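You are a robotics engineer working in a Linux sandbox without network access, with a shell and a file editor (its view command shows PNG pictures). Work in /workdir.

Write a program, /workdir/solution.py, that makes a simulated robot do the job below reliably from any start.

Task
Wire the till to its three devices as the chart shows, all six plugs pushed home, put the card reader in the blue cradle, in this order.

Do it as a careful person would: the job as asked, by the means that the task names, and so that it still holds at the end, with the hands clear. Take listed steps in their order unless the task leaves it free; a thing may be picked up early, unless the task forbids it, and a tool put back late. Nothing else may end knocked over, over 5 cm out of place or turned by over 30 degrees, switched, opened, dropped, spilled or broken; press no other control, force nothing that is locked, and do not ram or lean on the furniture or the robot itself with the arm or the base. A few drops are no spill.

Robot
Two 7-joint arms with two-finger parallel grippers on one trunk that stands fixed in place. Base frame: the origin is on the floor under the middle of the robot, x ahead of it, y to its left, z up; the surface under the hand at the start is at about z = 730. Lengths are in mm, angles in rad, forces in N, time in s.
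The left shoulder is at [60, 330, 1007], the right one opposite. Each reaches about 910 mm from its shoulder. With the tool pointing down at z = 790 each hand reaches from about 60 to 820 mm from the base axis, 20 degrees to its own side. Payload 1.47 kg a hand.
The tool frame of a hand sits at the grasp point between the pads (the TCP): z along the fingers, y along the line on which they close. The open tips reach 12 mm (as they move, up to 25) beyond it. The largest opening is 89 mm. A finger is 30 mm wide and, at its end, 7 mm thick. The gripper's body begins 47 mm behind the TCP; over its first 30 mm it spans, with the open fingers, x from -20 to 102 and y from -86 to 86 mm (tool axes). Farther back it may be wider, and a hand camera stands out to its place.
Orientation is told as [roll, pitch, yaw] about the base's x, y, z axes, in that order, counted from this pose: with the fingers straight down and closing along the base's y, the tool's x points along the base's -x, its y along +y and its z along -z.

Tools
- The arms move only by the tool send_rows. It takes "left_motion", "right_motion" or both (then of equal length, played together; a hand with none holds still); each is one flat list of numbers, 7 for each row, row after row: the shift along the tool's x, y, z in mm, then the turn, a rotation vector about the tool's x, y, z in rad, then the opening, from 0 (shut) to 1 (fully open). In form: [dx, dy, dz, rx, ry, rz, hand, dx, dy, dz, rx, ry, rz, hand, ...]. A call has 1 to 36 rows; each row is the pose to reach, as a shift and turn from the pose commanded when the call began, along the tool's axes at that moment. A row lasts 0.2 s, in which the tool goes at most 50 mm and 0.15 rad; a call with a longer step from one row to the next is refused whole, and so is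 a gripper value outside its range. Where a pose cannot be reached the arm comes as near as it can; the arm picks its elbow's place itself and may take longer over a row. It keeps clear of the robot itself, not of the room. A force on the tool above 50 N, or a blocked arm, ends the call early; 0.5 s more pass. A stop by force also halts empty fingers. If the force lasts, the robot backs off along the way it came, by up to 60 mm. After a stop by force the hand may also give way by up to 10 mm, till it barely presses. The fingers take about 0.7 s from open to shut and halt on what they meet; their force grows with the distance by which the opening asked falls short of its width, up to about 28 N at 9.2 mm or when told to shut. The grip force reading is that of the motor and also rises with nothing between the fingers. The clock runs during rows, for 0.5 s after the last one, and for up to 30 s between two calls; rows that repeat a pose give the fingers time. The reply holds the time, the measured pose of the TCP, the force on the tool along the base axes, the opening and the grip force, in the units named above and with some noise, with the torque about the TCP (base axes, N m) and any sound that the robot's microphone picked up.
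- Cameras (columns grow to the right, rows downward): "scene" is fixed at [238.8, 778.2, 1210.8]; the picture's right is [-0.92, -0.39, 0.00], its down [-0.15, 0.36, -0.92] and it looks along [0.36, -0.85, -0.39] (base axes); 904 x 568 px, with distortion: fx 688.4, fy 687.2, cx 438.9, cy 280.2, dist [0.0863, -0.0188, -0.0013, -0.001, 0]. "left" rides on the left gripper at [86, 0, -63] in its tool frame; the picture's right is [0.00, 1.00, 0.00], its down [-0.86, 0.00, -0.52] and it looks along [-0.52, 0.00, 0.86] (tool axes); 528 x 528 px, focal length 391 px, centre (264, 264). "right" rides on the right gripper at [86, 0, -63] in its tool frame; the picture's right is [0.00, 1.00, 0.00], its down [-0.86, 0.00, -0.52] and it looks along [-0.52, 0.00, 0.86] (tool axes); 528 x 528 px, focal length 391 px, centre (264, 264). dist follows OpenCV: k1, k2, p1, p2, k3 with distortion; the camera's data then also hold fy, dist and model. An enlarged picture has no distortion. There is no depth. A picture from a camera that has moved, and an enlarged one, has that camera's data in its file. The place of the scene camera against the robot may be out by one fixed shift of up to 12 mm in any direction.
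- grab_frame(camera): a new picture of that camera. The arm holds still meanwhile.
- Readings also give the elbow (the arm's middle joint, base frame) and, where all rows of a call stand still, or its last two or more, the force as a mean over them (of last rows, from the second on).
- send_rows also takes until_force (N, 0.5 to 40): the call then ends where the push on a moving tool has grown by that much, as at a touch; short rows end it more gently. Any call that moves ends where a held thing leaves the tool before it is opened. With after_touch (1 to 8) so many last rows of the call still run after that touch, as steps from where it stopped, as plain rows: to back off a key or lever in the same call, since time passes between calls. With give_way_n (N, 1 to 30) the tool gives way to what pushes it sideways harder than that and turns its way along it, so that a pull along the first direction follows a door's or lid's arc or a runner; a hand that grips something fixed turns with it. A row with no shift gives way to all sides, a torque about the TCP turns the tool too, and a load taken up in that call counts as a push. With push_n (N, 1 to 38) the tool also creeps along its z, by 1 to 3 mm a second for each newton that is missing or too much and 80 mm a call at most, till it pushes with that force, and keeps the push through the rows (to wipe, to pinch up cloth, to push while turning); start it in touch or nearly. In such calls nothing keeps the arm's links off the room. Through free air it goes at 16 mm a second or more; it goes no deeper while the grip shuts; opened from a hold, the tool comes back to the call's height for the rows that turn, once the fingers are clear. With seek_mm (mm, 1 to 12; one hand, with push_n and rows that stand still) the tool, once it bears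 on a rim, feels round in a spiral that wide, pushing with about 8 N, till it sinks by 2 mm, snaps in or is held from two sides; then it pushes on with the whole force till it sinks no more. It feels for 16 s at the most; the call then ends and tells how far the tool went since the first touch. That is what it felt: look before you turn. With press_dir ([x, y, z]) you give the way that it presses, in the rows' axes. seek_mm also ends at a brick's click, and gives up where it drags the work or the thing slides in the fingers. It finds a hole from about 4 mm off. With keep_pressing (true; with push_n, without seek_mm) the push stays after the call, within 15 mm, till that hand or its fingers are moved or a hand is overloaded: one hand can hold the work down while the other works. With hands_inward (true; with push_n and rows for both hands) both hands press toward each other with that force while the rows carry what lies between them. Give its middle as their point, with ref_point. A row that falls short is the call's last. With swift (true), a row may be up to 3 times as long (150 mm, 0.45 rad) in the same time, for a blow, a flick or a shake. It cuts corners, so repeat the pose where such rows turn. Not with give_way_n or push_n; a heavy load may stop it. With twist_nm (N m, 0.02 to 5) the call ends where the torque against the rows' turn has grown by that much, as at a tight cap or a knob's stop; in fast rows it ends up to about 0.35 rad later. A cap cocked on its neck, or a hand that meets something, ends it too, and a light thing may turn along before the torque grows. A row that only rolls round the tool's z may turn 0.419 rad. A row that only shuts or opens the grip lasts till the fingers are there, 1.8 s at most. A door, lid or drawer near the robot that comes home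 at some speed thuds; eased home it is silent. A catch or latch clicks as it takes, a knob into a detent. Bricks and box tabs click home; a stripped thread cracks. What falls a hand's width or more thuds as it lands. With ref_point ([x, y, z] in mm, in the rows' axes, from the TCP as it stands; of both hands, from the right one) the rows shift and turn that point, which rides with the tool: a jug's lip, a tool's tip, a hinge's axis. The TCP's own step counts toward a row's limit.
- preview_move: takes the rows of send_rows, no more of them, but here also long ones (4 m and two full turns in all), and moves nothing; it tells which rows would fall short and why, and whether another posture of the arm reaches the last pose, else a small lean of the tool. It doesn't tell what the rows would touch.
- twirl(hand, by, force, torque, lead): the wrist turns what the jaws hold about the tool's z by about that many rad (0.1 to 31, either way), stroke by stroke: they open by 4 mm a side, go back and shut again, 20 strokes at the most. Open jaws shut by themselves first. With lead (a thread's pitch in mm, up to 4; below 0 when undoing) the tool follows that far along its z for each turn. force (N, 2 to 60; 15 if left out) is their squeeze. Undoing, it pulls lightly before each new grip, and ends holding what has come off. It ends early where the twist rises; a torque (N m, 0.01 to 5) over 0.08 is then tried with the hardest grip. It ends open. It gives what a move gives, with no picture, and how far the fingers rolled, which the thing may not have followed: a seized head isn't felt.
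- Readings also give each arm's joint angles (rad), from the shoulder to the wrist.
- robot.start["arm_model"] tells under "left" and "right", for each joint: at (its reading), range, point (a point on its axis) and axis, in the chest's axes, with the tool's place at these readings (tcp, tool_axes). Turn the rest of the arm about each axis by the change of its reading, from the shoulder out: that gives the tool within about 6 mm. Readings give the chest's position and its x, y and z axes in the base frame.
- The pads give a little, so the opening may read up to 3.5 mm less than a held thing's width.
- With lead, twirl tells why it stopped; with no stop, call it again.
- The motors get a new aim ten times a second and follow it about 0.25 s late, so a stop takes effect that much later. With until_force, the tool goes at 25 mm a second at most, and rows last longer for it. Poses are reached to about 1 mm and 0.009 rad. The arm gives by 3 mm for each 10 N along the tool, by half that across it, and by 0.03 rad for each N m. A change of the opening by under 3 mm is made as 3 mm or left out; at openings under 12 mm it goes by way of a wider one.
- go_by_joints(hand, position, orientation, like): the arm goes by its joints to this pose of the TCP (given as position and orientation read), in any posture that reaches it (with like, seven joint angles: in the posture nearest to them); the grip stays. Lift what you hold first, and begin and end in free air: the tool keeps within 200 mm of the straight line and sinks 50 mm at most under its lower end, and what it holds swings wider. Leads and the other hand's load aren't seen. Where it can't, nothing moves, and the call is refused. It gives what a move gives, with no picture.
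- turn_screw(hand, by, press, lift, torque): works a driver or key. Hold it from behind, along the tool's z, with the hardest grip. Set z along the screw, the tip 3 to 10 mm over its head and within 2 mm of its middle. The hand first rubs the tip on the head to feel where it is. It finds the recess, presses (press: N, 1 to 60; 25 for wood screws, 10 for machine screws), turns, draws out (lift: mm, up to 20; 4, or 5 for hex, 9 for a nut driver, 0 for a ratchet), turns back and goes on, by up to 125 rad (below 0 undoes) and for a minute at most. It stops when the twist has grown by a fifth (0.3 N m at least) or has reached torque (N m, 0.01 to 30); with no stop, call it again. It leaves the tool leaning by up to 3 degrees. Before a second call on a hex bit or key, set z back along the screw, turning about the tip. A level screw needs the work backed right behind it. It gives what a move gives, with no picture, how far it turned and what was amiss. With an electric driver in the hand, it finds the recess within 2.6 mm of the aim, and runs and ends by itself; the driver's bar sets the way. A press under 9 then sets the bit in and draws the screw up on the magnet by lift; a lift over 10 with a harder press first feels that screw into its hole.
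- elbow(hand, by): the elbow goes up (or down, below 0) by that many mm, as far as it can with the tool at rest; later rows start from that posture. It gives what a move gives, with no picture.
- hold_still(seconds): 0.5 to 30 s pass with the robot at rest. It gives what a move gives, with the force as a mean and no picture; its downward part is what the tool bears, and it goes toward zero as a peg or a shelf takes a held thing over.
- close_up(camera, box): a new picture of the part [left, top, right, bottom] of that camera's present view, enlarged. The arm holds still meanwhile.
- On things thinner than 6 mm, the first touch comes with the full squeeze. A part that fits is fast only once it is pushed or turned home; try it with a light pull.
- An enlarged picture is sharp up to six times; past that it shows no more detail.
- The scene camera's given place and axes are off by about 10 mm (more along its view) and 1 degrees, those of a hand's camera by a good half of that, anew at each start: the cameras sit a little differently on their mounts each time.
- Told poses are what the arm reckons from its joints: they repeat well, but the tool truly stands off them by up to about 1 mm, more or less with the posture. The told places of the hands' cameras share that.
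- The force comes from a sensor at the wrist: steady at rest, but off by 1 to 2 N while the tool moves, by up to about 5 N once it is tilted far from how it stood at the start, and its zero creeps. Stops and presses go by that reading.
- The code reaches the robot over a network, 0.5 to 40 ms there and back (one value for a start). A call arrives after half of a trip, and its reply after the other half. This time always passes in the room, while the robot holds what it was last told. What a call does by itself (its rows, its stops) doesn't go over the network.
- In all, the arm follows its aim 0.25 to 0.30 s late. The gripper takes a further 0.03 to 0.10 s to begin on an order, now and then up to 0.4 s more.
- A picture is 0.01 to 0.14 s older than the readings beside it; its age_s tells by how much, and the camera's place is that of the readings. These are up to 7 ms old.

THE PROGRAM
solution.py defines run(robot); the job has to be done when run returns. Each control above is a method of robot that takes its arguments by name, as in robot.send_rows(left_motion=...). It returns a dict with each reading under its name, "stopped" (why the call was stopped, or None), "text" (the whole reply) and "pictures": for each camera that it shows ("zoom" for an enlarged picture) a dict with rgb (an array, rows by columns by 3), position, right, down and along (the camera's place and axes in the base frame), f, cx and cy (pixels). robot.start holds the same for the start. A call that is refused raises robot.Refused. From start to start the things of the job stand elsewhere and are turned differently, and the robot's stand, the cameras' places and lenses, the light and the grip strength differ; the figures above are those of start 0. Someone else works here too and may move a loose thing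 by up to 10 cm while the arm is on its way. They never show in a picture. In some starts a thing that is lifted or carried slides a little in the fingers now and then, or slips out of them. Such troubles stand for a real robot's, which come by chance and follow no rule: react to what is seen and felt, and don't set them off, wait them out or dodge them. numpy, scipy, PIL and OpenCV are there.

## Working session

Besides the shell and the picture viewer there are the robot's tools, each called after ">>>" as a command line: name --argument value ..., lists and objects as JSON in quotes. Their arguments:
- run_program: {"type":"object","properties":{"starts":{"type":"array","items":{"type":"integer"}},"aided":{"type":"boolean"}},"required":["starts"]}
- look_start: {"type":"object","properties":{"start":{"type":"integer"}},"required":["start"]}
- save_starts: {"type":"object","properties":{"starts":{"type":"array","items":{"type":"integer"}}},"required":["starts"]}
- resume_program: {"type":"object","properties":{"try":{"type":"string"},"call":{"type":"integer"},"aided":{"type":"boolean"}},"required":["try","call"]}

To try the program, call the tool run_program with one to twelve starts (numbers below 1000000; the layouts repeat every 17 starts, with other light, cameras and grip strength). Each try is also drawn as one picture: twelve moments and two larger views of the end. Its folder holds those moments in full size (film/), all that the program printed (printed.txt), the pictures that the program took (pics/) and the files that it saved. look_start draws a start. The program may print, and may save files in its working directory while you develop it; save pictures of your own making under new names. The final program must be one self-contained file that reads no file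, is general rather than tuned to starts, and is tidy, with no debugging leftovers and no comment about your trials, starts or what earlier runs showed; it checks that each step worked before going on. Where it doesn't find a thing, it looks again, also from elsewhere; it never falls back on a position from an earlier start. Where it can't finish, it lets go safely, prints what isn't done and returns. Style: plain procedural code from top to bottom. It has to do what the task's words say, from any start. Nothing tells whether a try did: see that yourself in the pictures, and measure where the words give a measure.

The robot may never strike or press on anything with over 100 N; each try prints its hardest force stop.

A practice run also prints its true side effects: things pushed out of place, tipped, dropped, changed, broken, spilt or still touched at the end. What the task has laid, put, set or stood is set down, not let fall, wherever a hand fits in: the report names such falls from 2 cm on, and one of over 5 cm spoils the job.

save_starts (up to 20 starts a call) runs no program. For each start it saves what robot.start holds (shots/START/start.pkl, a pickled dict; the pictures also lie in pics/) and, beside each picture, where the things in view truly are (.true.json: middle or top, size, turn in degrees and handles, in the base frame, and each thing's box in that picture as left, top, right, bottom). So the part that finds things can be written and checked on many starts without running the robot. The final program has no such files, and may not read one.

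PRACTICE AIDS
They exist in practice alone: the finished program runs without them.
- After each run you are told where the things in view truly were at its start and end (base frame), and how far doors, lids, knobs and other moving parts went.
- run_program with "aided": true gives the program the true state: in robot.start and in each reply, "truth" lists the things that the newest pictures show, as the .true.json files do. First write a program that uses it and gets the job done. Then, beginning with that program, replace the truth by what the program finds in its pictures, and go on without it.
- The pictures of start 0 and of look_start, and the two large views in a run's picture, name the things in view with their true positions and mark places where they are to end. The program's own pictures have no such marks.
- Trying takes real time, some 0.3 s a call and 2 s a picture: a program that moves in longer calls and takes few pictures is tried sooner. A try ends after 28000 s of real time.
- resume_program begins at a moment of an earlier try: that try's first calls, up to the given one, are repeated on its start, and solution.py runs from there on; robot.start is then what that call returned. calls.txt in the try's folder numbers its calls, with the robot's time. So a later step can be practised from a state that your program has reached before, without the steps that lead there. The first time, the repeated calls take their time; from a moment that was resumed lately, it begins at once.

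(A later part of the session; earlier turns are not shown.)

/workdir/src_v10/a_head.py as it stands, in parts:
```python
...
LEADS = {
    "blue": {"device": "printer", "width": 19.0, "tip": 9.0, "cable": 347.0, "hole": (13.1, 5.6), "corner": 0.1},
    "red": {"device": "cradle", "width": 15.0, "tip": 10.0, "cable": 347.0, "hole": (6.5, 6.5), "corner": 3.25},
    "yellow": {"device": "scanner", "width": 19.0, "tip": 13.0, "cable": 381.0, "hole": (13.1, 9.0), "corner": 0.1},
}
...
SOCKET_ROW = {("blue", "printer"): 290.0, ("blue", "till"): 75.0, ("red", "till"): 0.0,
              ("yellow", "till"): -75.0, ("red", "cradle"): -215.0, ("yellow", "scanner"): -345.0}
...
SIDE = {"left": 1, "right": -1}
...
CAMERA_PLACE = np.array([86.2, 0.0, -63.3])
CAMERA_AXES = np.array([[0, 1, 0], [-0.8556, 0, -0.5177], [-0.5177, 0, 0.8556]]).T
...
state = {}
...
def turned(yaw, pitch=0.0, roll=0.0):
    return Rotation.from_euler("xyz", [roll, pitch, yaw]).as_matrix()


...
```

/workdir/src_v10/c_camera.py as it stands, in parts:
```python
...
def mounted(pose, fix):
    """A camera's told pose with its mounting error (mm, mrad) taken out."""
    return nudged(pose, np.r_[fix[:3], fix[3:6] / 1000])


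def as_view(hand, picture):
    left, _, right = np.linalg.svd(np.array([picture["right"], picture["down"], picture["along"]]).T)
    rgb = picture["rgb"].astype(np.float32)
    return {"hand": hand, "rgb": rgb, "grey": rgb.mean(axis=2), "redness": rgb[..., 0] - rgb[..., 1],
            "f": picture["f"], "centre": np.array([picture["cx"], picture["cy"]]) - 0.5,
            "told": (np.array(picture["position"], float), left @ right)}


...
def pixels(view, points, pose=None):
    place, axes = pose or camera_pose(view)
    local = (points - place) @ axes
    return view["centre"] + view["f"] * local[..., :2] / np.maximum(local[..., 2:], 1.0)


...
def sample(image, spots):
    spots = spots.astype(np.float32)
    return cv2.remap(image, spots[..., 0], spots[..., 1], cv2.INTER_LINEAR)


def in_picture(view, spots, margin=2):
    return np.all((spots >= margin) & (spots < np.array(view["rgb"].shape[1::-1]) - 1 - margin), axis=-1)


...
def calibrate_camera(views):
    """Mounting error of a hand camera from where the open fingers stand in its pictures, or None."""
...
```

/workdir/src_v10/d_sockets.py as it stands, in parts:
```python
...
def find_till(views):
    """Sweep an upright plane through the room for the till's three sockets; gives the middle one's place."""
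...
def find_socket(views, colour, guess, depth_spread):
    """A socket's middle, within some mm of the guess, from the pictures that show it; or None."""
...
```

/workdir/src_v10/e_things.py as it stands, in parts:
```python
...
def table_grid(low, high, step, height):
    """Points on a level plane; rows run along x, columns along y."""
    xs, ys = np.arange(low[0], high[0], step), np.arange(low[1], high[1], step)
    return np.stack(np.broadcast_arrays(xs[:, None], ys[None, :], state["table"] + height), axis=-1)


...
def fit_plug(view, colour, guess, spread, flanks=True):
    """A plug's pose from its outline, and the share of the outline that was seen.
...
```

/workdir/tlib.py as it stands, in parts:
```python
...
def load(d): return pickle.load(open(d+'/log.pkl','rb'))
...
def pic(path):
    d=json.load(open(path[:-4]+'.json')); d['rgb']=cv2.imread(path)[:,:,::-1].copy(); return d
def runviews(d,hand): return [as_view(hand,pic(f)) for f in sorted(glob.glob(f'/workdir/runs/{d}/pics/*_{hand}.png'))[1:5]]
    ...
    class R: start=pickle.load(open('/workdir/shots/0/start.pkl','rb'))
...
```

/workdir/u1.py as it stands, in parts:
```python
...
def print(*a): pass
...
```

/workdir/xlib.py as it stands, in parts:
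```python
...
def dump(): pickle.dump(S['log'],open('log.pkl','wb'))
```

```bash
cd /workdir && python -c "
import json
for t in json.load(open('shots/2/pics/000_scene.true.json'))['things']: print({k:v for k,v in t.items() if k!='box'})
"; cat runs/024_start308/printed.txt | head -30 | cut -c1-400; grep -n "till\|fix\|socket\|touch" runs/025_start308/log.txt | head -30
```

```text
{'name': 'blue lead', 'centre': [573.0, 341.0, 733.0], 'corners': [[570.0, 417.0, 732.0], [543.0, 274.0, 732.0], [636.0, 243.0, 737.0], [658.0, 421.0, 737.0]], 'top_z': 738.0}
{'name': 'blue plug', 'centre': [680.0, 419.0, 737.0], 'size': [19.0, 15.0, 49.0], 'yaw': -97.0, 'tilt': 90, 'foot_top_z': [730.0, 745.0]}
{'name': 'blue plug', 'centre': [658.0, 240.0, 737.0], 'size': [19.0, 15.0, 49.0], 'yaw': -97.0, 'tilt': 90, 'foot_top_z': [730.0, 745.0]}
{'name': 'yellow lead', 'centre': [449.0, -22.0, 733.0], 'corners': [[483.0, 108.0, 737.0], [405.0, 63.0, 732.0], [469.0, -111.0, 732.0], [561.0, -99.0, 737.0]], 'top_z': 738.0}
{'name': 'yellow plug', 'centre': [506.0, 116.0, 737.0], 'size': [19.0, 15.0, 53.0], 'yaw': -70.0, 'tilt': 90, 'foot_top_z': [730.0, 745.0]}
{'name': 'yellow plug', 'centre': [583.0, -90.0, 737.0], 'size': [19.0, 15.0, 53.0], 'yaw': -68.0, 'tilt': 90, 'foot_top_z': [730.0, 745.0]}
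{'name': 'red lead', 'centre': [483.0, -87.0, 734.0], 'corners': [[546.0, 9.0, 737.0], [460.0, -13.0, 733.0], [479.0, -163.0, 732.0], [568.0, -169.0, 737.0]], 'top_z': 738.0}
{'name': 'red plug', 'centre': [569.0, 11.0, 737.0], 'size': [15.0, 15.0, 50.0], 'yaw': -85.0, 'tilt': 90, 'foot_top_z': [730.0, 745.0]}
{'name': 'red plug', 'centre': [590.0, -167.0, 737.0], 'size': [15.0, 15.0, 50.0], 'yaw': -85.0, 'tilt': 90, 'foot_top_z': [730.0, 745.0]}
{'name': 'card reader', 'centre': [579.0, -381.0, 744.0], 'size': [56.0, 118.0, 28.0], 'yaw': -175.0, 'tilt': 0, 'foot_top_z': [730.0, 758.0]}
{'name': 'blue cradle', 'top': [743.0, -165.0, 760.0], 'size': [66.0, 132.0], 'yaw': -90.0}
{'name': 'tomato price ticket', 'centre': [479.0, 675.0, 757.0], 'size': [60.0, 2.0, 46.0], 'yaw': -90.0, 'tilt': 2, 'foot_top_z': [734.0, 780.0]}
{'name': 'breadcrumb price ticket', 'centre': [479.0, 750.0, 757.0], 'size': [60.0, 2.0, 46.0], 'yaw': -90.0, 'tilt': 2, 'foot_top_z': [734.0, 780.0]}
{'name': 'ticket holder', 'centre': [480.0, 750.0, 738.0], 'size': [230.0, 44.0, 16.0], 'yaw': -90.0, 'tilt': 0, 'foot_top_z': [730.0, 746.0]}
{'name': 'shelf divider', 'centre': [645.0, 726.0, 762.0], 'size': [3.0, 191.0, 52.0], 'yaw': -90.0, 'tilt': 0, 'foot_top_z': [736.0, 788.0]}
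Not done: the blue plug is not home in the printer.
Not done: the blue plug is not home in the till.
Not done: the red plug is not home in the till.
Not done: the red plug is not home in the cradle.
Not done: the yellow plug is not home in the till.
Not done: the yellow plug is not home in the scanner.
Not done: the card reader is not in its cradle.
11:fix left [ 3.94  5.48 13.03 -0.18  5.14 -3.13]
22:fix right [ 5.76 -1.88  2.17 -0.01  2.41  2.26]
23:till [658.    48.75 748.75] 2.29
24:socket blue [658.04 124.25 749.18] [0.04 0.5  0.43] 6 0.59
25:socket red [657.48  48.5  749.52] [-0.52 -0.25  0.77] 6 0.55
26:socket yellow [656.65 -27.19 750.51] [-1.35 -0.94  1.76] 5 0.36
77:  plan plan_insert ('red', 'till') [-15.   0.  24.] left [-7.    1.2   0.17  0.  ] 7.47 0.01
78:DO insert_plug red ('red', 'till') left [-7.    1.2   0.17  0.  ] [570.  10. 733.]  call 85
88:  touch True 729.6
96:socket red [656.41  50.65 752.11] [-0.98  2.13  2.38] 1 0.17
100:  socket slid [ 3.91 -0.05 -1.66]
105:  try ('red', 'till') 0 0
129:  try ('red', 'till') 0 0
181:  seated? ('red', 'till') [-10.65  -0.09   0.49] [-0.017 -0.042  0.009] 1.0
192:  seated? ('red', 'till') [-9.12 -2.76 -0.91] [ 0.038 -0.011  0.041] 0.95
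210:  touch True 730.2
232:  seated? ('red', 'till') [-9.35 -2.85 -0.95] [ 0.037 -0.01   0.041] 0.95
250:  touch True 729.8
271:  seated? ('red', 'till') [-8.92 -2.75 -0.9 ] [ 0.035 -0.013  0.036] 0.95
276:INSPECT ('red', 'till') left
277:  seated? ('red', 'till') [-10.     0.08  -0.15] [-0.011 -0.078  0.012] 1.0
298:  touch True 730.4
306:socket red [ 657.13 -167.37  751.88] [-0.26 -0.89  2.14] 1 0.28
310:  socket slid [ 3.63 -0.15 -1.5 ]
383:  seated? ('red', 'till') [-9.43 -2.72 -0.91] [ 0.036 -0.013  0.038] 0.95
442:socket red [ 657.86 -167.55  751.6 ] [-2.9  -0.03  1.23] 1 0.3
446:  socket slid [ 3.32 -0.1  -1.31]
512:Not done: the blue plug is not home in the till.
513:Not done: the red plug is not home in the till.
515:Not done: the yellow plug is not home in the till.
```

```bash
cd /workdir && cat > u1.py <<'EOF'
from tlib import *
import builtins, os
print_=builtins.print
def print(*a): pass
import tlib; tlib.print=print
part=int(sys.argv[1])
out={}
dirs=[os.path.basename(d) for d in sorted(glob.glob('runs/02[0-4]_start*'))]
seen=set(); n=0
for d in dirs:
    s=int(d.split('start')[1])
    if s in seen: continue
    seen.add(s); n+=1
    if n%2!=part: continue
    T=[]
    for f in glob.glob(f'shots/{s%17}/pics/000_*.true.json'): T+=json.load(open(f))['things']
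    cr=[t for t in T if t['name']=='blue cradle']
    if not cr: print_(d,'no cradle'); continue
    true=np.array([cr[0]['top'][0]-88,cr[0]['top'][1]+215,754.])
    state.clear(); state.update(camera_fix={})
    V={h:runviews(d,h) for h in SIDE}
    for h in SIDE: state['camera_fix'][h]=calibrate_camera(V[h])
    if any(f is None for f in state['camera_fix'].values()): print_(d,'no cal'); continue
    every=V['left']+V['right']
    middle=find_till(every)
    found={c:find_socket(every,c,middle+SOCKET_ROW[c,'till']*Y,5.0) for c in LEADS}
    middle=np.mean([found[c]-SOCKET_ROW[c,'till']*Y for c in LEADS],axis=0)
    obs=[]
    for v in every:
        for c in LEADS:
            p=find_socket([v],c,found[c],0.1)
            if p is not None: obs.append((dict(hand=v['hand'],f=v['f'],centre=v['centre'],told=v['told']),c,pixels(v,p)))
    out[d]=dict(true=true,middle=middle,obs=obs,fix=dict(state['camera_fix']),T=T)
    print_(d,(middle-true).round(1),len(obs),sum(o[0]['hand']=='left' for o in obs),flush=True)
pickle.dump(out,open(f'u1_{part}.pkl','wb'))
EOF
(OMP_NUM_THREADS=1 python u1.py 0 > o0.txt 2>&1 &  OMP_NUM_THREADS=1 python u1.py 1 > o1.txt 2>&1; wait); cat o0.txt o1.txt
```

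```text
020_start116 [-1.1  0.6 -1. ] 18 9
020_start86 [ 0.9  0.6 -1.9] 16 5
020_start88 [ 2.  -0.5 -1.4] 17 7
020_start91 [-0.8  1.1 -0.1] 14 10
020_start94 [ 0.7 -0.  -0.4] 17 10
020_start97 [ 0.5  1.1 -0.8] 16 9
021_start102 [ 1.7 -0.6 -1.7] 17 7
021_start104 [ 0.3  0.3 -1.6] 16 7
021_start109 [ 0.1 -0.9  0.3] 17 7
021_start113 [ 0.5  0.2 -0.9] 17 7
021_start123 [ 1.2 -1.1 -0.6] 17 7
021_start133 [ 0.6  0.5 -0.4] 18 9
022_start205 [-1.   0.9 -0.3] 16 5
022_start207 [ 1.2 -0.2 -1.9] 17 7
022_start209 [ 1.3  0.6 -1. ] 16 7
022_start211 [-1.4 -0.2 -0.4] 15 5
022_start213 [ 0.4  1.2 -0.7] 16 10
022_start215 [ 0.4 -0.9  0.9] 17 7
023_start217 [ 0.7 -0.1 -1. ] 17 10
023_start219 [ 1.1 -0.6 -1.9] 18 9
024_start300 [ 3.  -0.5 -2.1] 17 7
024_start302 [1.1 0.1 0. ] 17 10
024_start304 [1.3 0.4 0.5] 18 9
024_start306 [ 0.7 -0.7 -3. ] 17 7
024_start308 [ 2.7 -1.6 -4.2] 17 7
024_start310 [ 0.4 -0.7 -0. ] 16 6
020_start115 [ 0.3 -0.1  0.3] 17 10
020_start117 [ 1.1 -0.1  1.2] 18 9
020_start87 [ 1.4 -1.2  0.3] 16 7
020_start90 [ 2.4  0.4 -3.1] 16 7
020_start93 [ 0.2 -0.3 -0.3] 16 7
020_start95 [ 0.1 -0.1  0. ] 16 7
021_start101 [-0.5 -1.1  2.1] 16 5
021_start103 [ 0.4 -0.6 -0.2] 16 5
021_start105 [ 0.5 -1.2 -0.3] 17 7
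021_start110 [ 1.   0.3 -0.5] 17 7
021_start120 [-1.2 -0.7  1.4] 16 5
021_start132 [ 1.7 -0.6 -0.8] 17 10
022_start204 [-0.2  0.9  0.2] 16 7
022_start206 [-0.6  1.  -0.1] 16 7
022_start208 [ 0.4 -0.8 -0.3] 16 6
022_start210 [ 2.8  0.5 -3.4] 15 11
022_start212 [ 0.8 -0.  -0.4] 16 7
022_start214 [ 2.2 -1.2 -1.4] 17 7
023_start216 [ 0.9  0.8 -0.5] 16 9
023_start218 [1.3 0.1 0.6] 17 8
023_start220 [ 1.3  0.1 -1.2] 16 5
024_start301 [-0.2  0.  -0.8] 16 9
024_start303 [ 1.7 -1.3 -0.4] 18 9
024_start305 [ 0.3  0.3 -0.3] 16 5
024_start307 [ 1.7 -1.9 -1. ] 16 5
024_start309 [ 1.  -0.4 -0.1] 17 7
024_start311 [ 0.5 -1.3 -0.4] 16 7
```

```bash
cd /workdir && cat > u2.py <<'EOF'
from tlib import *
import builtins, os
print_=builtins.print
def print(*a): pass
import tlib; tlib.print=print
D={}
for p in (0,1): D.update(pickle.load(open(f'u1_{p}.pkl','rb')))
pivot=-CAMERA_PLACE@CAMERA_AXES
def trueup(o,z,sig=(10,10,3),pix=0.5):
    def fixes(p):
        return {h:o['fix'][h]+np.r_[np.cross(pivot,w)/1000,w] for h,w in zip(SIDE,p[2:].reshape(2,3)*sig)}
    def mis(p):
        F=fixes(p); m=np.r_[o['middle'][:2]+p[:2],z]
        return np.r_[np.concatenate([pixels(v,m+SOCKET_ROW[c,'till']*Y,mounted(v['told'],F[v['hand']]))-s for v,c,s in o['obs']])/pix,p[2:]]
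    r=least_squares(mis,np.zeros(8),loss='soft_l1')
    return fixes(r.x),np.r_[o['middle'][:2]+r.x[:2],z],np.sqrt(np.mean(mis(r.x)[:-6]**2))*pix,np.sqrt(np.mean(mis(np.r_[0,0,np.zeros(6)])[:-6]**2))*pix,r.x[2:].reshape(2,3)*sig
E=[]
for d,o in sorted(D.items()):
    F,m,rms,rms0,w=trueup(o,754.)
    # plugs in the first top views
    files=sorted(glob.glob(f'runs/{d}/pics/*_left.png')+glob.glob(f'runs/{d}/pics/*_right.png'))[10:13]
    res=[]
    for fx in (o['fix'],F):
        state.clear(); state.update(camera_fix=fx,table=730.,wood={},origin=o['true']-24*Z)
        err=[]
        for f in files:
            h='left' if 'left' in f else 'right'; v=as_view(h,pic(f)); place=v['told'][0]+[86,0,0]
            if h not in state['wood']:
                bare = table_grid(place[:2] - [60, 150], place[:2] + [120, 150], 4.0, 0.0)
                state["wood"][h] = np.median(sample(v["rgb"], pixels(v, bare)).reshape(-1, 3), axis=0)
            seen=set()
            for t in o['T']:
                if t['name'].endswith(' plug') and tuple(t['centre']) not in seen and t['centre'][2]<738.5:
                    seen.add(tuple(t['centre'])); c=t['name'].split()[0]; R=turned(np.radians(t['yaw']+90)); p=np.array(t['centre'])-R[:,0]*(LEADS[c]['tip']-10)/2; p[2]=737.5
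                    if in_picture(v,pixels(v,p),40):
                        pose,s=fit_plug(v,c,(p,R),np.diag([4,4,0.01,.03,.05,.25]))
                        if s>0.7: err.append((pose[0]-p)[:2])
        res.append(np.array(err).reshape(-1,2))
    E.append((o['middle']-o['true'],m-o['true'],res))
    print_(d,(o['middle']-o['true']).round(1),(m-o['true']).round(1)[:2],round(rms0,2),round(rms,2),w.round(0).tolist(),[np.sqrt((r**2).mean(0)).round(1) for r in res],len(res[0]),flush=True)
for k in (0,1):
    a=np.array([e[k] for e in E]); print_(a.mean(0).round(2),a.std(0).round(2),np.abs(a).max(0).round(1))
    a=np.concatenate([e[2][k] for e in E]); print_('plugs',a.mean(0).round(2),a.std(0).round(2),np.percentile(np.abs(a),98,axis=0).round(1))
EOF
time python u2.py
```

```text
020_start115 [ 0.3 -0.1  0.3] [0.2 0.9] 0.29 0.15 [[1.0, 3.0, 0.0], [1.0, 3.0, -1.0]] [array([0.9, 0.6]), array([0.5, 1.3])] 10
020_start116 [-1.1  0.6 -1. ] [-1.8 -0.3] 1.04 0.67 [[4.0, -4.0, -2.0], [-2.0, -0.0, 1.0]] [array([2. , 0.7]), array([1.4, 0.6])] 7
020_start117 [ 1.1 -0.1  1.2] [1.5 0.5] 0.79 0.17 [[1.0, 3.0, -1.0], [3.0, -0.0, -1.0]] [array([2.5, 0.5]), array([1.7, 0.8])] 8
020_start86 [ 0.9  0.6 -1.9] [-1.   0.8] 1.38 0.25 [[-0.0, -7.0, -1.0], [0.0, 3.0, 1.0]] [array([0.6, 1.4]), array([0.5, 1.3])] 7
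020_start87 [ 1.4 -1.2  0.3] [ 1.7 -0.5] 1.71 0.57 [[-3.0, 2.0, 0.0], [10.0, 2.0, 1.0]] [array([3., 1.]), array([1.1, 1.1])] 8
020_start88 [ 2.  -0.5 -1.4] [0.4 0.1] 0.88 0.14 [[0.0, -2.0, -0.0], [-1.0, 4.0, -1.0]] [array([0.8, 1. ]), array([1.1, 0.6])] 8
020_start90 [ 2.4  0.4 -3.1] [-0.2  1.8] 1.9 0.51 [[2.0, -2.0, 1.0], [-6.0, 11.0, -9.0]] [array([1.3, 1.4]), array([1.3, 3.7])] 9
020_start91 [-0.8  1.1 -0.1] [-0.8  2.5] 0.84 0.59 [[3.0, 5.0, -0.0], [-1.0, 4.0, 1.0]] [array([1.1, 1.6]), array([0.6, 3.2])] 9
020_start93 [ 0.2 -0.3 -0.3] [-0.1  0.1] 0.23 0.14 [[0.0, 1.0, 1.0], [-0.0, 2.0, -0.0]] [array([0.3, 0.5]), array([0.3, 0.5])] 8
020_start94 [ 0.7 -0.  -0.4] [0.  0.1] 0.34 0.2 [[1.0, -0.0, 1.0], [-1.0, 2.0, -2.0]] [array([0.8, 0.7]), array([0.9, 0.9])] 8
020_start95 [ 0.1 -0.1  0. ] [0.8 0.3] 0.19 0.1 [[-1.0, 2.0, -1.0], [-1.0, 1.0, 1.0]] [array([0.5, 0.5]), array([0.9, 0.2])] 7
020_start97 [ 0.5  1.1 -0.8] [-1.   0.2] 0.87 0.2 [[3.0, -5.0, 0.0], [-1.0, 1.0, 0.0]] [array([0.6, 0.6]), array([0.3, 0.4])] 8
021_start101 [-0.5 -1.1  2.1] [ 0.5 -0.8] 1.22 0.37 [[1.0, 4.0, -1.0], [4.0, -0.0, -0.0]] [array([1.1, 0.7]), array([1.3, 0.7])] 8
021_start102 [ 1.7 -0.6 -1.7] [-0.1 -0.3] 1.04 0.19 [[1.0, -3.0, -0.0], [-1.0, 5.0, -1.0]] [array([0.8, 1.1]), array([0.6, 0.3])] 8
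021_start103 [ 0.4 -0.6 -0.2] [-1.   0.8] 0.7 0.11 [[0.0, -1.0, 0.0], [5.0, 7.0, -3.0]] [array([0.8, 1. ]), array([1.2, 1.4])] 7
021_start104 [ 0.3  0.3 -1.6] [-1.1  0.1] 1.21 0.28 [[3.0, -4.0, -1.0], [-3.0, 3.0, -0.0]] [array([1.2, 0.8]), array([0.6, 0.5])] 8
021_start105 [ 0.5 -1.2 -0.3] [-0.5 -1.4] 0.57 0.24 [[3.0, -2.0, 2.0], [0.0, 1.0, 0.0]] [array([0.8, 1.4]), array([0.5, 1.2])] 9
021_start109 [ 0.1 -0.9  0.3] [ 0.2 -0.2] 0.7 0.36 [[1.0, 2.0, -0.0], [2.0, 3.0, -6.0]] [array([1.2, 0.7]), array([0.7, 0.4])] 7
021_start110 [ 1.   0.3 -0.5] [-1.3  1. ] 0.85 0.42 [[1.0, -3.0, 1.0], [4.0, 5.0, -2.0]] [array([0.4, 0.8]), array([1.2, 1.8])] 8
021_start113 [ 0.5  0.2 -0.9] [-1.2  0.1] 0.64 0.12 [[0.0, -4.0, 1.0], [2.0, 2.0, -1.0]] [array([0.3, 0.6]), array([0.4, 0.5])] 7
021_start120 [-1.2 -0.7  1.4] [ 0.2 -0.1] 0.96 0.22 [[1.0, 6.0, -2.0], [0.0, 0.0, -0.0]] [array([0.8, 1. ]), array([0.7, 0.5])] 7
021_start123 [ 1.2 -1.1 -0.6] [0.  0.6] 1.02 0.31 [[-2.0, 2.0, -2.0], [2.0, 8.0, -1.0]] [array([1.1, 1.2]), array([0.4, 1.4])] 8
021_start132 [ 1.7 -0.6 -0.8] [ 0.6 -0.2] 0.63 0.29 [[1.0, -0.0, -1.0], [-0.0, 3.0, -0.0]] [array([0.5, 1.7]), array([0.5, 0.9])] 10
021_start133 [ 0.6  0.5 -0.4] [-0.7 -0. ] 0.77 0.17 [[4.0, -3.0, 1.0], [-2.0, 1.0, -0.0]] [array([1.2, 0.8]), array([0.7, 0.7])] 7
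022_start204 [-0.2  0.9  0.2] [ 0.9 -0.6] 0.75 0.29 [[0.0, -4.0, 0.0], [-2.0, -7.0, 3.0]] [array([1.1, 0.8]), array([1.5, 2.2])] 7
022_start205 [-1.   0.9 -0.3] [-1.5  0.3] 0.61 0.16 [[3.0, -2.0, 1.0], [-0.0, -2.0, 3.0]] [array([0.9, 0.5]), array([0.9, 0.5])] 6
022_start206 [-0.6  1.  -0.1] [-0.8  0.3] 0.75 0.15 [[4.0, -2.0, 1.0], [-1.0, -1.0, -0.0]] [array([1.1, 0.8]), array([0.5, 0.6])] 9
022_start207 [ 1.2 -0.2 -1.9] [-0.9  0.5] 1.2 0.15 [[2.0, -3.0, -0.0], [-2.0, 5.0, -0.0]] [array([0.7, 1.5]), array([0.3, 0.6])] 9
022_start208 [ 0.4 -0.8 -0.3] [-0.2 -0.6] 0.43 0.2 [[3.0, 0.0, 1.0], [0.0, 2.0, 1.0]] [array([0.7, 1. ]), array([0.3, 0.6])] 8
022_start209 [ 1.3  0.6 -1. ] [-0.4  0.7] 0.76 0.2 [[3.0, -2.0, -0.0], [0.0, 4.0, -1.0]] [array([1. , 0.9]), array([0.5, 1.2])] 8
022_start210 [ 2.8  0.5 -3.4] [ 0.2 -0.9] 2.07 0.84 [[-2.0, -5.0, -2.0], [-0.0, 4.0, 1.0]] [array([0.5, 1.7]), array([0.8, 0.8])] 9
022_start211 [-1.4 -0.2 -0.4] [-0.8 -1.2] 1.46 0.35 [[6.0, -10.0, 0.0], [-2.0, -3.0, 1.0]] [array([1.4, 1.1]), array([1.3, 1.9])] 7
022_start212 [ 0.8 -0.  -0.4] [0.5 0.2] 0.36 0.19 [[1.0, -0.0, -0.0], [-1.0, 1.0, 1.0]] [array([0.5, 0.5]), array([0.7, 0.8])] 8
022_start213 [ 0.4  1.2 -0.7] [0.2 0.8] 0.44 0.13 [[-2.0, -2.0, 2.0], [-1.0, -0.0, -0.0]] [array([0.3, 1.6]), array([0.5, 1.3])] 8
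022_start214 [ 2.2 -1.2 -1.4] [ 0.2 -0.7] 0.99 0.29 [[1.0, -3.0, 0.0], [-0.0, 6.0, -3.0]] [array([0.4, 1.7]), array([0.4, 0.6])] 7
022_start215 [ 0.4 -0.9  0.9] [0.4 0. ] 0.63 0.14 [[1.0, 3.0, 0.0], [3.0, 2.0, 0.0]] [array([2.3, 0.8]), array([1.2, 0.4])] 6
023_start216 [ 0.9  0.8 -0.5] [0.2 0.5] 0.52 0.25 [[-1.0, -3.0, 0.0], [3.0, -0.0, -1.0]] [array([0.8, 1.2]), array([0.5, 0.9])] 8
023_start217 [ 0.7 -0.1 -1. ] [-1.  -0.9] 0.75 0.15 [[0.0, -5.0, 1.0], [2.0, 2.0, 1.0]] [array([0.5, 1.4]), array([0.8, 0.9])] 10
023_start218 [1.3 0.1 0.6] [0.6 0.6] 1.65 0.8 [[-6.0, 0.0, 1.0], [7.0, 2.0, -0.0]] [array([2.7, 1.1]), array([1.3, 1.4])] 7
023_start219 [ 1.1 -0.6 -1.9] [-0.6 -1.2] 1.09 0.15 [[5.0, -5.0, 0.0], [-3.0, 2.0, -0.0]] [array([1.5, 1.8]), array([0.3, 1.4])] 8
023_start220 [ 1.3  0.1 -1.2] [-0.3  0.2] 0.77 0.18 [[1.0, -3.0, 0.0], [-0.0, 2.0, 0.0]] [array([0.4, 0.5]), array([0.4, 0.3])] 8
024_start300 [ 3.  -0.5 -2.1] [0.9 0.6] 1.34 0.48 [[1.0, -1.0, 1.0], [-3.0, 7.0, -2.0]] [array([1.5, 1.5]), array([1.9, 1.7])] 7
024_start301 [-0.2  0.  -0.8] [-1.1  0.3] 0.58 0.13 [[1.0, -1.0, 1.0], [-1.0, 3.0, 1.0]] [array([0.9, 1.1]), array([0.7, 0.3])] 8
024_start302 [1.1 0.1 0. ] [0.6 0.8] 0.4 0.11 [[0.0, 2.0, 0.0], [3.0, 2.0, 1.0]] [array([1.8, 0.9]), array([0.9, 0.9])] 10
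024_start303 [ 1.7 -1.3 -0.4] [ 1.6 -1.2] 0.49 0.23 [[-2.0, 0.0, -1.0], [1.0, 0.0, -1.0]] [array([1.7, 1.3]), array([1.6, 1.3])] 7
024_start304 [1.3 0.4 0.5] [0.9 0.2] 0.58 0.18 [[3.0, -1.0, 3.0], [1.0, -0.0, 0.0]] [array([2.3, 0.4]), array([1.4, 0.4])] 8
024_start305 [ 0.3  0.3 -0.3] [0.3 0.7] 0.38 0.16 [[1.0, 1.0, -0.0], [-2.0, 1.0, -1.0]] [array([0.6, 0.4]), array([0.7, 0.8])] 8
024_start306 [ 0.7 -0.7 -3. ] [-2.1 -0.1] 2.02 0.31 [[0.0, -7.0, -0.0], [-2.0, 8.0, -0.0]] [array([1.8, 1.8]), array([1.5, 0.8])] 7
024_start307 [ 1.7 -1.9 -1. ] [ 0.4 -1.1] 0.79 0.17 [[-1.0, -2.0, -0.0], [1.0, 4.0, -0.0]] [array([1.6, 2. ]), array([1.2, 1.1])] 6
024_start308 [ 2.7 -1.6 -4.2] [-1.5 -0.7] 2.78 0.36 [[-2.0, -6.0, -3.0], [-1.0, 11.0, -1.0]] [array([0.9, 2.6]), array([0.5, 1.1])] 8
024_start309 [ 1.  -0.4 -0.1] [ 0.2 -0.5] 0.41 0.24 [[-1.0, -2.0, 0.0], [3.0, 0.0, 0.0]] [array([1.3, 0.7]), array([0.7, 0.5])] 9
024_start310 [ 0.4 -0.7 -0. ] [ 0.1 -0.5] 0.27 0.2 [[2.0, -0.0, -1.0], [1.0, 1.0, 1.0]] [array([0.5, 0.7]), array([0.3, 0.6])] 8
024_start311 [ 0.5 -1.3 -0.4] [-0.3 -0.5] 0.4 0.23 [[2.0, 1.0, 1.0], [1.0, 4.0, 1.0]] [array([0.7, 1.7]), array([0.4, 0.6])] 9
[ 0.75 -0.18 -0.66] [0.97 0.75 1.15] [3.  1.9 4.2]
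plugs [ 0.37 -0.16] [1.18 1.16] [3.2 2.8]
[-0.16  0.04  0.  ] [0.84 0.75 0.  ] [2.1 2.5 0. ]
plugs [0.16 0.28] [0.89 1.16] [2.2 3.5]
real	0m55.629s
user	0m54.638s
sys	0m1.142s
```

```bash
cd /workdir && cat > u3.py <<'EOF'
import glob,re,numpy as np
allv=[]
for f in sorted(glob.glob('runs/01[4-9]_*/log.txt')+glob.glob('runs/02*/log.txt')):
    L=open(f).read().split('\n'); out=[]; do=None
    for l in L:
        if l.startswith('DO'): do=l
        if l.startswith('  touch'):
            w=l.split(); h='L' if ' left ' in do else 'R'; out.append((h,w[1][0],float(w[2]),do.split()[1][0]))
    print(f.split('/')[1],' '.join(f'{h}{k if k!="i" else ""}{"" if t=="T" else "!"}{z-730:.1f}' for h,t,z,k in out))
EOF
python u3.py | tail -70; sed -n 78,100p runs/025_start308/log.txt | cut -c1-200
```

```text
014_start54 
015_start68 Ls0.5 Rs-0.9 L0.4 L0.3 R0.8 Ls0.3 Rp-0.5 L0.1 R-0.3 L0.1
015_start69 Ls0.8 R0.3 R0.2 L0.9 R0.2 L1.0 R0.3
015_start70 L0.2 Rs0.5 Ls0.2 R0.4 L0.4 R0.4 Lp0.1 L0.2 L0.3
015_start71 L0.6 Ls0.3 Rs0.8 Rs0.8 Ls0.6 Rp0.5 R0.7 Rs0.9 R0.8 L0.5 R0.8 R0.8
015_start72 L0.8 Rs0.1 Ls1.0 L0.8 R0.4 Rs0.1 Rs0.4 R0.4 R0.2 L0.7
015_start73 Ls0.9 Ls0.9 Rs0.9 L0.8 R0.5 L0.8 R0.9 L0.9 R0.6
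015_start74 L0.0 Lp0.3 R0.6 L0.4 R0.3 L0.5 L-0.1
015_start76 Ls0.4 Rs0.7 L0.6 R0.4 Ls0.5 R0.9 R0.6 L0.7 L0.6
015_start79 Rs0.4 Ls0.9 R0.6 Rp0.3 R0.4 R0.5 R0.5 Lp0.5 Lp0.7 L0.9 L0.9
015_start81 Ls0.0 R0.4 Ls0.1 Ls0.5 L0.4 L0.3 R0.6 Ls0.1 Rp0.5 R0.7 L0.2
015_start82 L0.4 Rp0.2 Rs0.3 L0.5 L0.6 R0.3 R0.4 L0.3
015_start83 L0.5 Ls0.6 Rs0.5 R0.4 L0.7 R0.8 L0.2 L0.6
016_start100 L0.9 Ls1.2 Rs0.7 R0.5 L1.0 R0.7 L1.2 L0.9
016_start106 L0.7 Rs0.5 Ls0.7 Ls0.5 R0.6 R0.3 L0.5 R0.4 R0.6
016_start108 L0.0 Lp0.1 R1.2 L0.3 R1.4 L0.4 L2.0
016_start75 Ls0.7 Ls0.9 L0.7 R0.4 Ls0.8 R0.6 L1.0 L0.7 R0.7
016_start77 L0.8 Rs-0.3 Ls0.6 R-0.1 L0.3 L0.4 L0.7 L7.0 L6.4
016_start78 Ls1.0 L1.0 Ls1.0 Rp0.4 L0.7 R0.4 L0.8 R0.7 L1.0
016_start80 L0.8 L0.3 R0.1 Rs1.2 R1.1 L0.3 R1.1
016_start84 Ls0.8 Rs-0.7 L0.6 R-0.8 Ls0.6 L0.8 R-1.1 R1.3 R-0.9
016_start89 L0.7 Rs0.9 Rs0.9 Ls0.6 R0.6 Rp0.6 R0.6 R0.7 R0.5 R0.6
016_start96 Rs0.1 Ls0.4 R0.0 Lp0.6 Lp0.5 L0.1 R0.3 R0.4 L0.6 R0.3
016_start98 Ls0.7 R0.2 Ls0.5 L0.9 L0.6 L0.5 Rp0.6 R0.6 L0.5
016_start99 L1.0 Ls0.5 R0.4 L1.0 L0.7 Rp4.0 Rp0.5 R0.5 L0.4
017_start99 R0.7 L0.8 L0.5
018_start99 R0.7 L0.4
019_start99 R0.6 L0.6
020_start115 Ls0.6 R0.7 Ls1.0 L0.7 L0.9 Rp3.6 Lp0.6 R0.7 L0.6 L0.4
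020_start116 L1.1 Rp0.4 Ls0.8 L0.9 L0.8 Rs0.2 Ls0.9 R0.3 L0.8 R0.4
020_start117 L0.5 Ls1.0 Rs1.5 R1.2 L0.9 R1.4 L0.5 L0.5
020_start86 R0.6 Ls-0.1 Ls-0.2 Ls-0.2 Ls-0.3 Ls-0.1 Ls-0.1 Ls-0.2 Ls0.0 Ls-0.1 R0.3 Lp-0.4 Rs0.8 L-0.2 Lp-0.2 Ls-0.5 R0.4 Lp-0.4 L-0.1 L0.0 R0.7
020_start87 Ls0.2 Lp0.3 L0.5 L0.5 R3.2 R2.3 L0.2 L0.4
020_start88 L0.5 Ls0.7 Rs0.6 Lp0.3 Lp0.4 R0.5 Lp0.3 Ls0.7 L0.5 Rs0.8 R0.9 R0.7 R0.5
020_start90 Ls0.2 L0.1 R-0.7 Ls0.2 R-1.0 R-0.1 L0.2 L0.1
020_start91 L1.5 L1.7 Rs0.4 R0.5 L1.8 L1.5 R0.6
020_start93 Ls0.7 Rs0.5 Ls0.5 L0.5 L0.6 L0.6 Rp0.4 L0.6 Rp0.4 Lp0.6 R0.4 Rs0.6 Rs0.6 R0.5
020_start94 L0.5 Rs0.4 Rs0.3 R0.7 L0.4 L0.2 L7.4 L0.7 L6.7 Lp0.2 L0.5
020_start95 Ls0.8 L0.7 Ls0.7 Rp0.7 L0.6 R0.6 L0.6 R0.7 L0.7
020_start97 L0.5 Rs0.5 L0.5 R0.6 Ls0.8 R0.2 L0.9 R0.4
021_start101 Ls-0.1 Rs1.9 L-0.4 R1.9 R0.5 R1.6 Ls0.2 L-0.2 R2.2
021_start102 Ls1.0 Rs1.0 L0.8 L0.9 R0.4 L0.8 R0.8 L0.6
021_start103 Ls0.7 R1.2 R1.1 L0.6 R1.4 L0.7 R1.3
021_start104 L0.7 Rs-0.3 Ls1.0 R-0.1 L0.8 R0.0 Lp1.0 L0.7 L0.9
021_start105 L1.0 Ls1.2 Rs0.5 Lp0.7 Rs0.1 R0.2 R0.3 Ls0.9 R0.3 R0.4 R0.5
021_start109 Ls0.6 Ls0.7 L0.4 R-0.1 Ls0.6 R0.0 L0.7 R0.2 R0.5
021_start110 Ls-0.3 R0.7 L0.1 Rs0.9 Ls0.0 R0.8 L0.1 L0.1 R0.9
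021_start113 Rs0.5 Ls0.7 R0.4 R0.6 R0.7 R0.8 Lp-0.1 Lp0.3 L0.5 L0.4
021_start120 R0.0 Rs0.7 Lp0.1 Rs0.6 Ls0.7 R0.6 L0.8 R0.5 L0.9 R0.9
021_start123 L0.9 Rs0.9 Rs0.7 Ls1.3 R0.7 R0.7 L1.1 R1.1 R0.7
021_start132 Ls1.4 R0.7 Ls1.6 L1.5 L1.4 Rp0.4 R0.9 L1.5 L1.1
021_start133 L0.6 Rp0.4 Ls0.6 L0.8 L0.6 Rs0.2 R0.6 R0.4 L0.6
023_start210 L0.1 Lp0.2 Rp0.3 R0.0 L0.2 R0.4 L0.3 L0.3
023_start216 L0.4 L0.5 R-0.5 Rs1.2 R1.1 L0.5 R1.5
023_start217 Ls0.4 R0.3 Ls0.4 L0.5 L0.6 Ls0.5 R0.7 Rp0.5 R0.9 L0.1
023_start218 L-0.3 Rp1.1 Ls-0.3 L-0.1 L-0.3 R1.2 R1.0 L-0.2
023_start219 L0.3 Ls0.5 Rs0.3 R0.4 L0.5 R0.5 L0.6 L0.7
023_start220 Ls1.1 Rs0.6 L0.8 R0.5 R0.6 R0.7 Ls0.7 L1.0 R0.8
025_start308 L-0.4 Rs0.2 Ls-0.2 R0.4
DO insert_plug red ('red', 'till') left [-7.    1.2   0.17  0.  ] [570.  10. 733.]  call 85
   126 l go_b [489.7, 6.4, 949.8] [0.003, -0.167, 0.105] F[0.3, -0.1, -0.1] w88.9 j3,7 0.012,-2.264   
   128 l send [544.4, 7.2, 844.3] [0.0, -0.167, 0.106] F[0.6, -0.1, 0.0] w88.9 j3,7 0.0,-2.295   
  truth red plug [ 2.3  1.3 -4.2] 0.6 [569.0, 11.0, 737.0] 90 1.0
  reaim [1.3 2.5 0. ] 0.007 0.0
   130 l send [549.6, 9.4, 817.4] [0.0, -0.176, 0.096] F[0.1, 0.0, 0.0] w32.8 j3,7 -0.002,-2.297   
   131 l send [554.3, 10.5, 788.2] [-0.005, -0.169, 0.096] F[0.3, 0.0, 0.0] w32.8 j3,7 0.002,-2.299   
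   133 l send [558.8, 10.9, 761.3] [0.004, -0.168, 0.094] F[0.2, 0.1, 0.0] w32.8 j3,7 -0.003,-2.288 {'until_force': 4.0}  
   134 l send [559.5, 11.5, 757.7] [0.004, -0.168, 0.103] F[0.2, 0.1, 0.0] w32.8 j3,7 -0.005,-2.279 {'until_force': 4.0}  
   135 l send [559.9, 10.7, 756.1] [0.002, -0.168, 0.103] F[0.2, 0.3, 0.3] w32.8 j3,7 -0.003,-2.278 {'until_force': 3.0} stopped in row 4 (left hand): the force on the tool changed by as much as was a
  touch True 729.6
   136 l send [560.4, 11.4, 758.1] [0.002, -0.168, 0.103] F[0.1, 0.3, -0.2] w32.8 j3,7 -0.003,-2.279   
   137 l send [560.5, 11.3, 758.4] [-0.007, -0.171, 0.105] F[0.4, -0.1, 0.5] w14.8 j3,7 -0.002,-2.283   
  width 14.8
   139 l send [560.0, 11.7, 798.5] [-0.007, -0.169, 0.105] F[0.0, 0.1, -0.4] w14.8 j3,7 0.017,-2.295 {'until_force': 5.5}  
   141 l send [571.8, 47.9, 799.8] [0.0, -0.171, 0.005] F[0.1, 0.1, -0.2] w14.8 j3,7 0.047,-2.463 {'until_force': 5.5}  
   143 l send [593.7, 48.5, 773.2] [-0.009, -0.175, 0.009] F[0.1, 0.2, -0.3] w14.8 j3,7 0.047,-2.48 {'until_force': 5.5}  
  in hand [ 0.63 -0.25  1.01] [-0.001 -0.086  0.009] 0.7
socket red [656.41  50.65 752.11] [-0.98  2.13  2.38] 1 0.17
  cam in tool [ 86.53   0.09 -63.65] [ 1.4 -0.5  0.2]
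  truth red plug [ 3.5  0.2 -3.1] 0.6 [601.0, 48.0, 752.0] 90 0
  saved d03_hand real 181
  socket slid [ 3.91 -0.05 -1.66]
```

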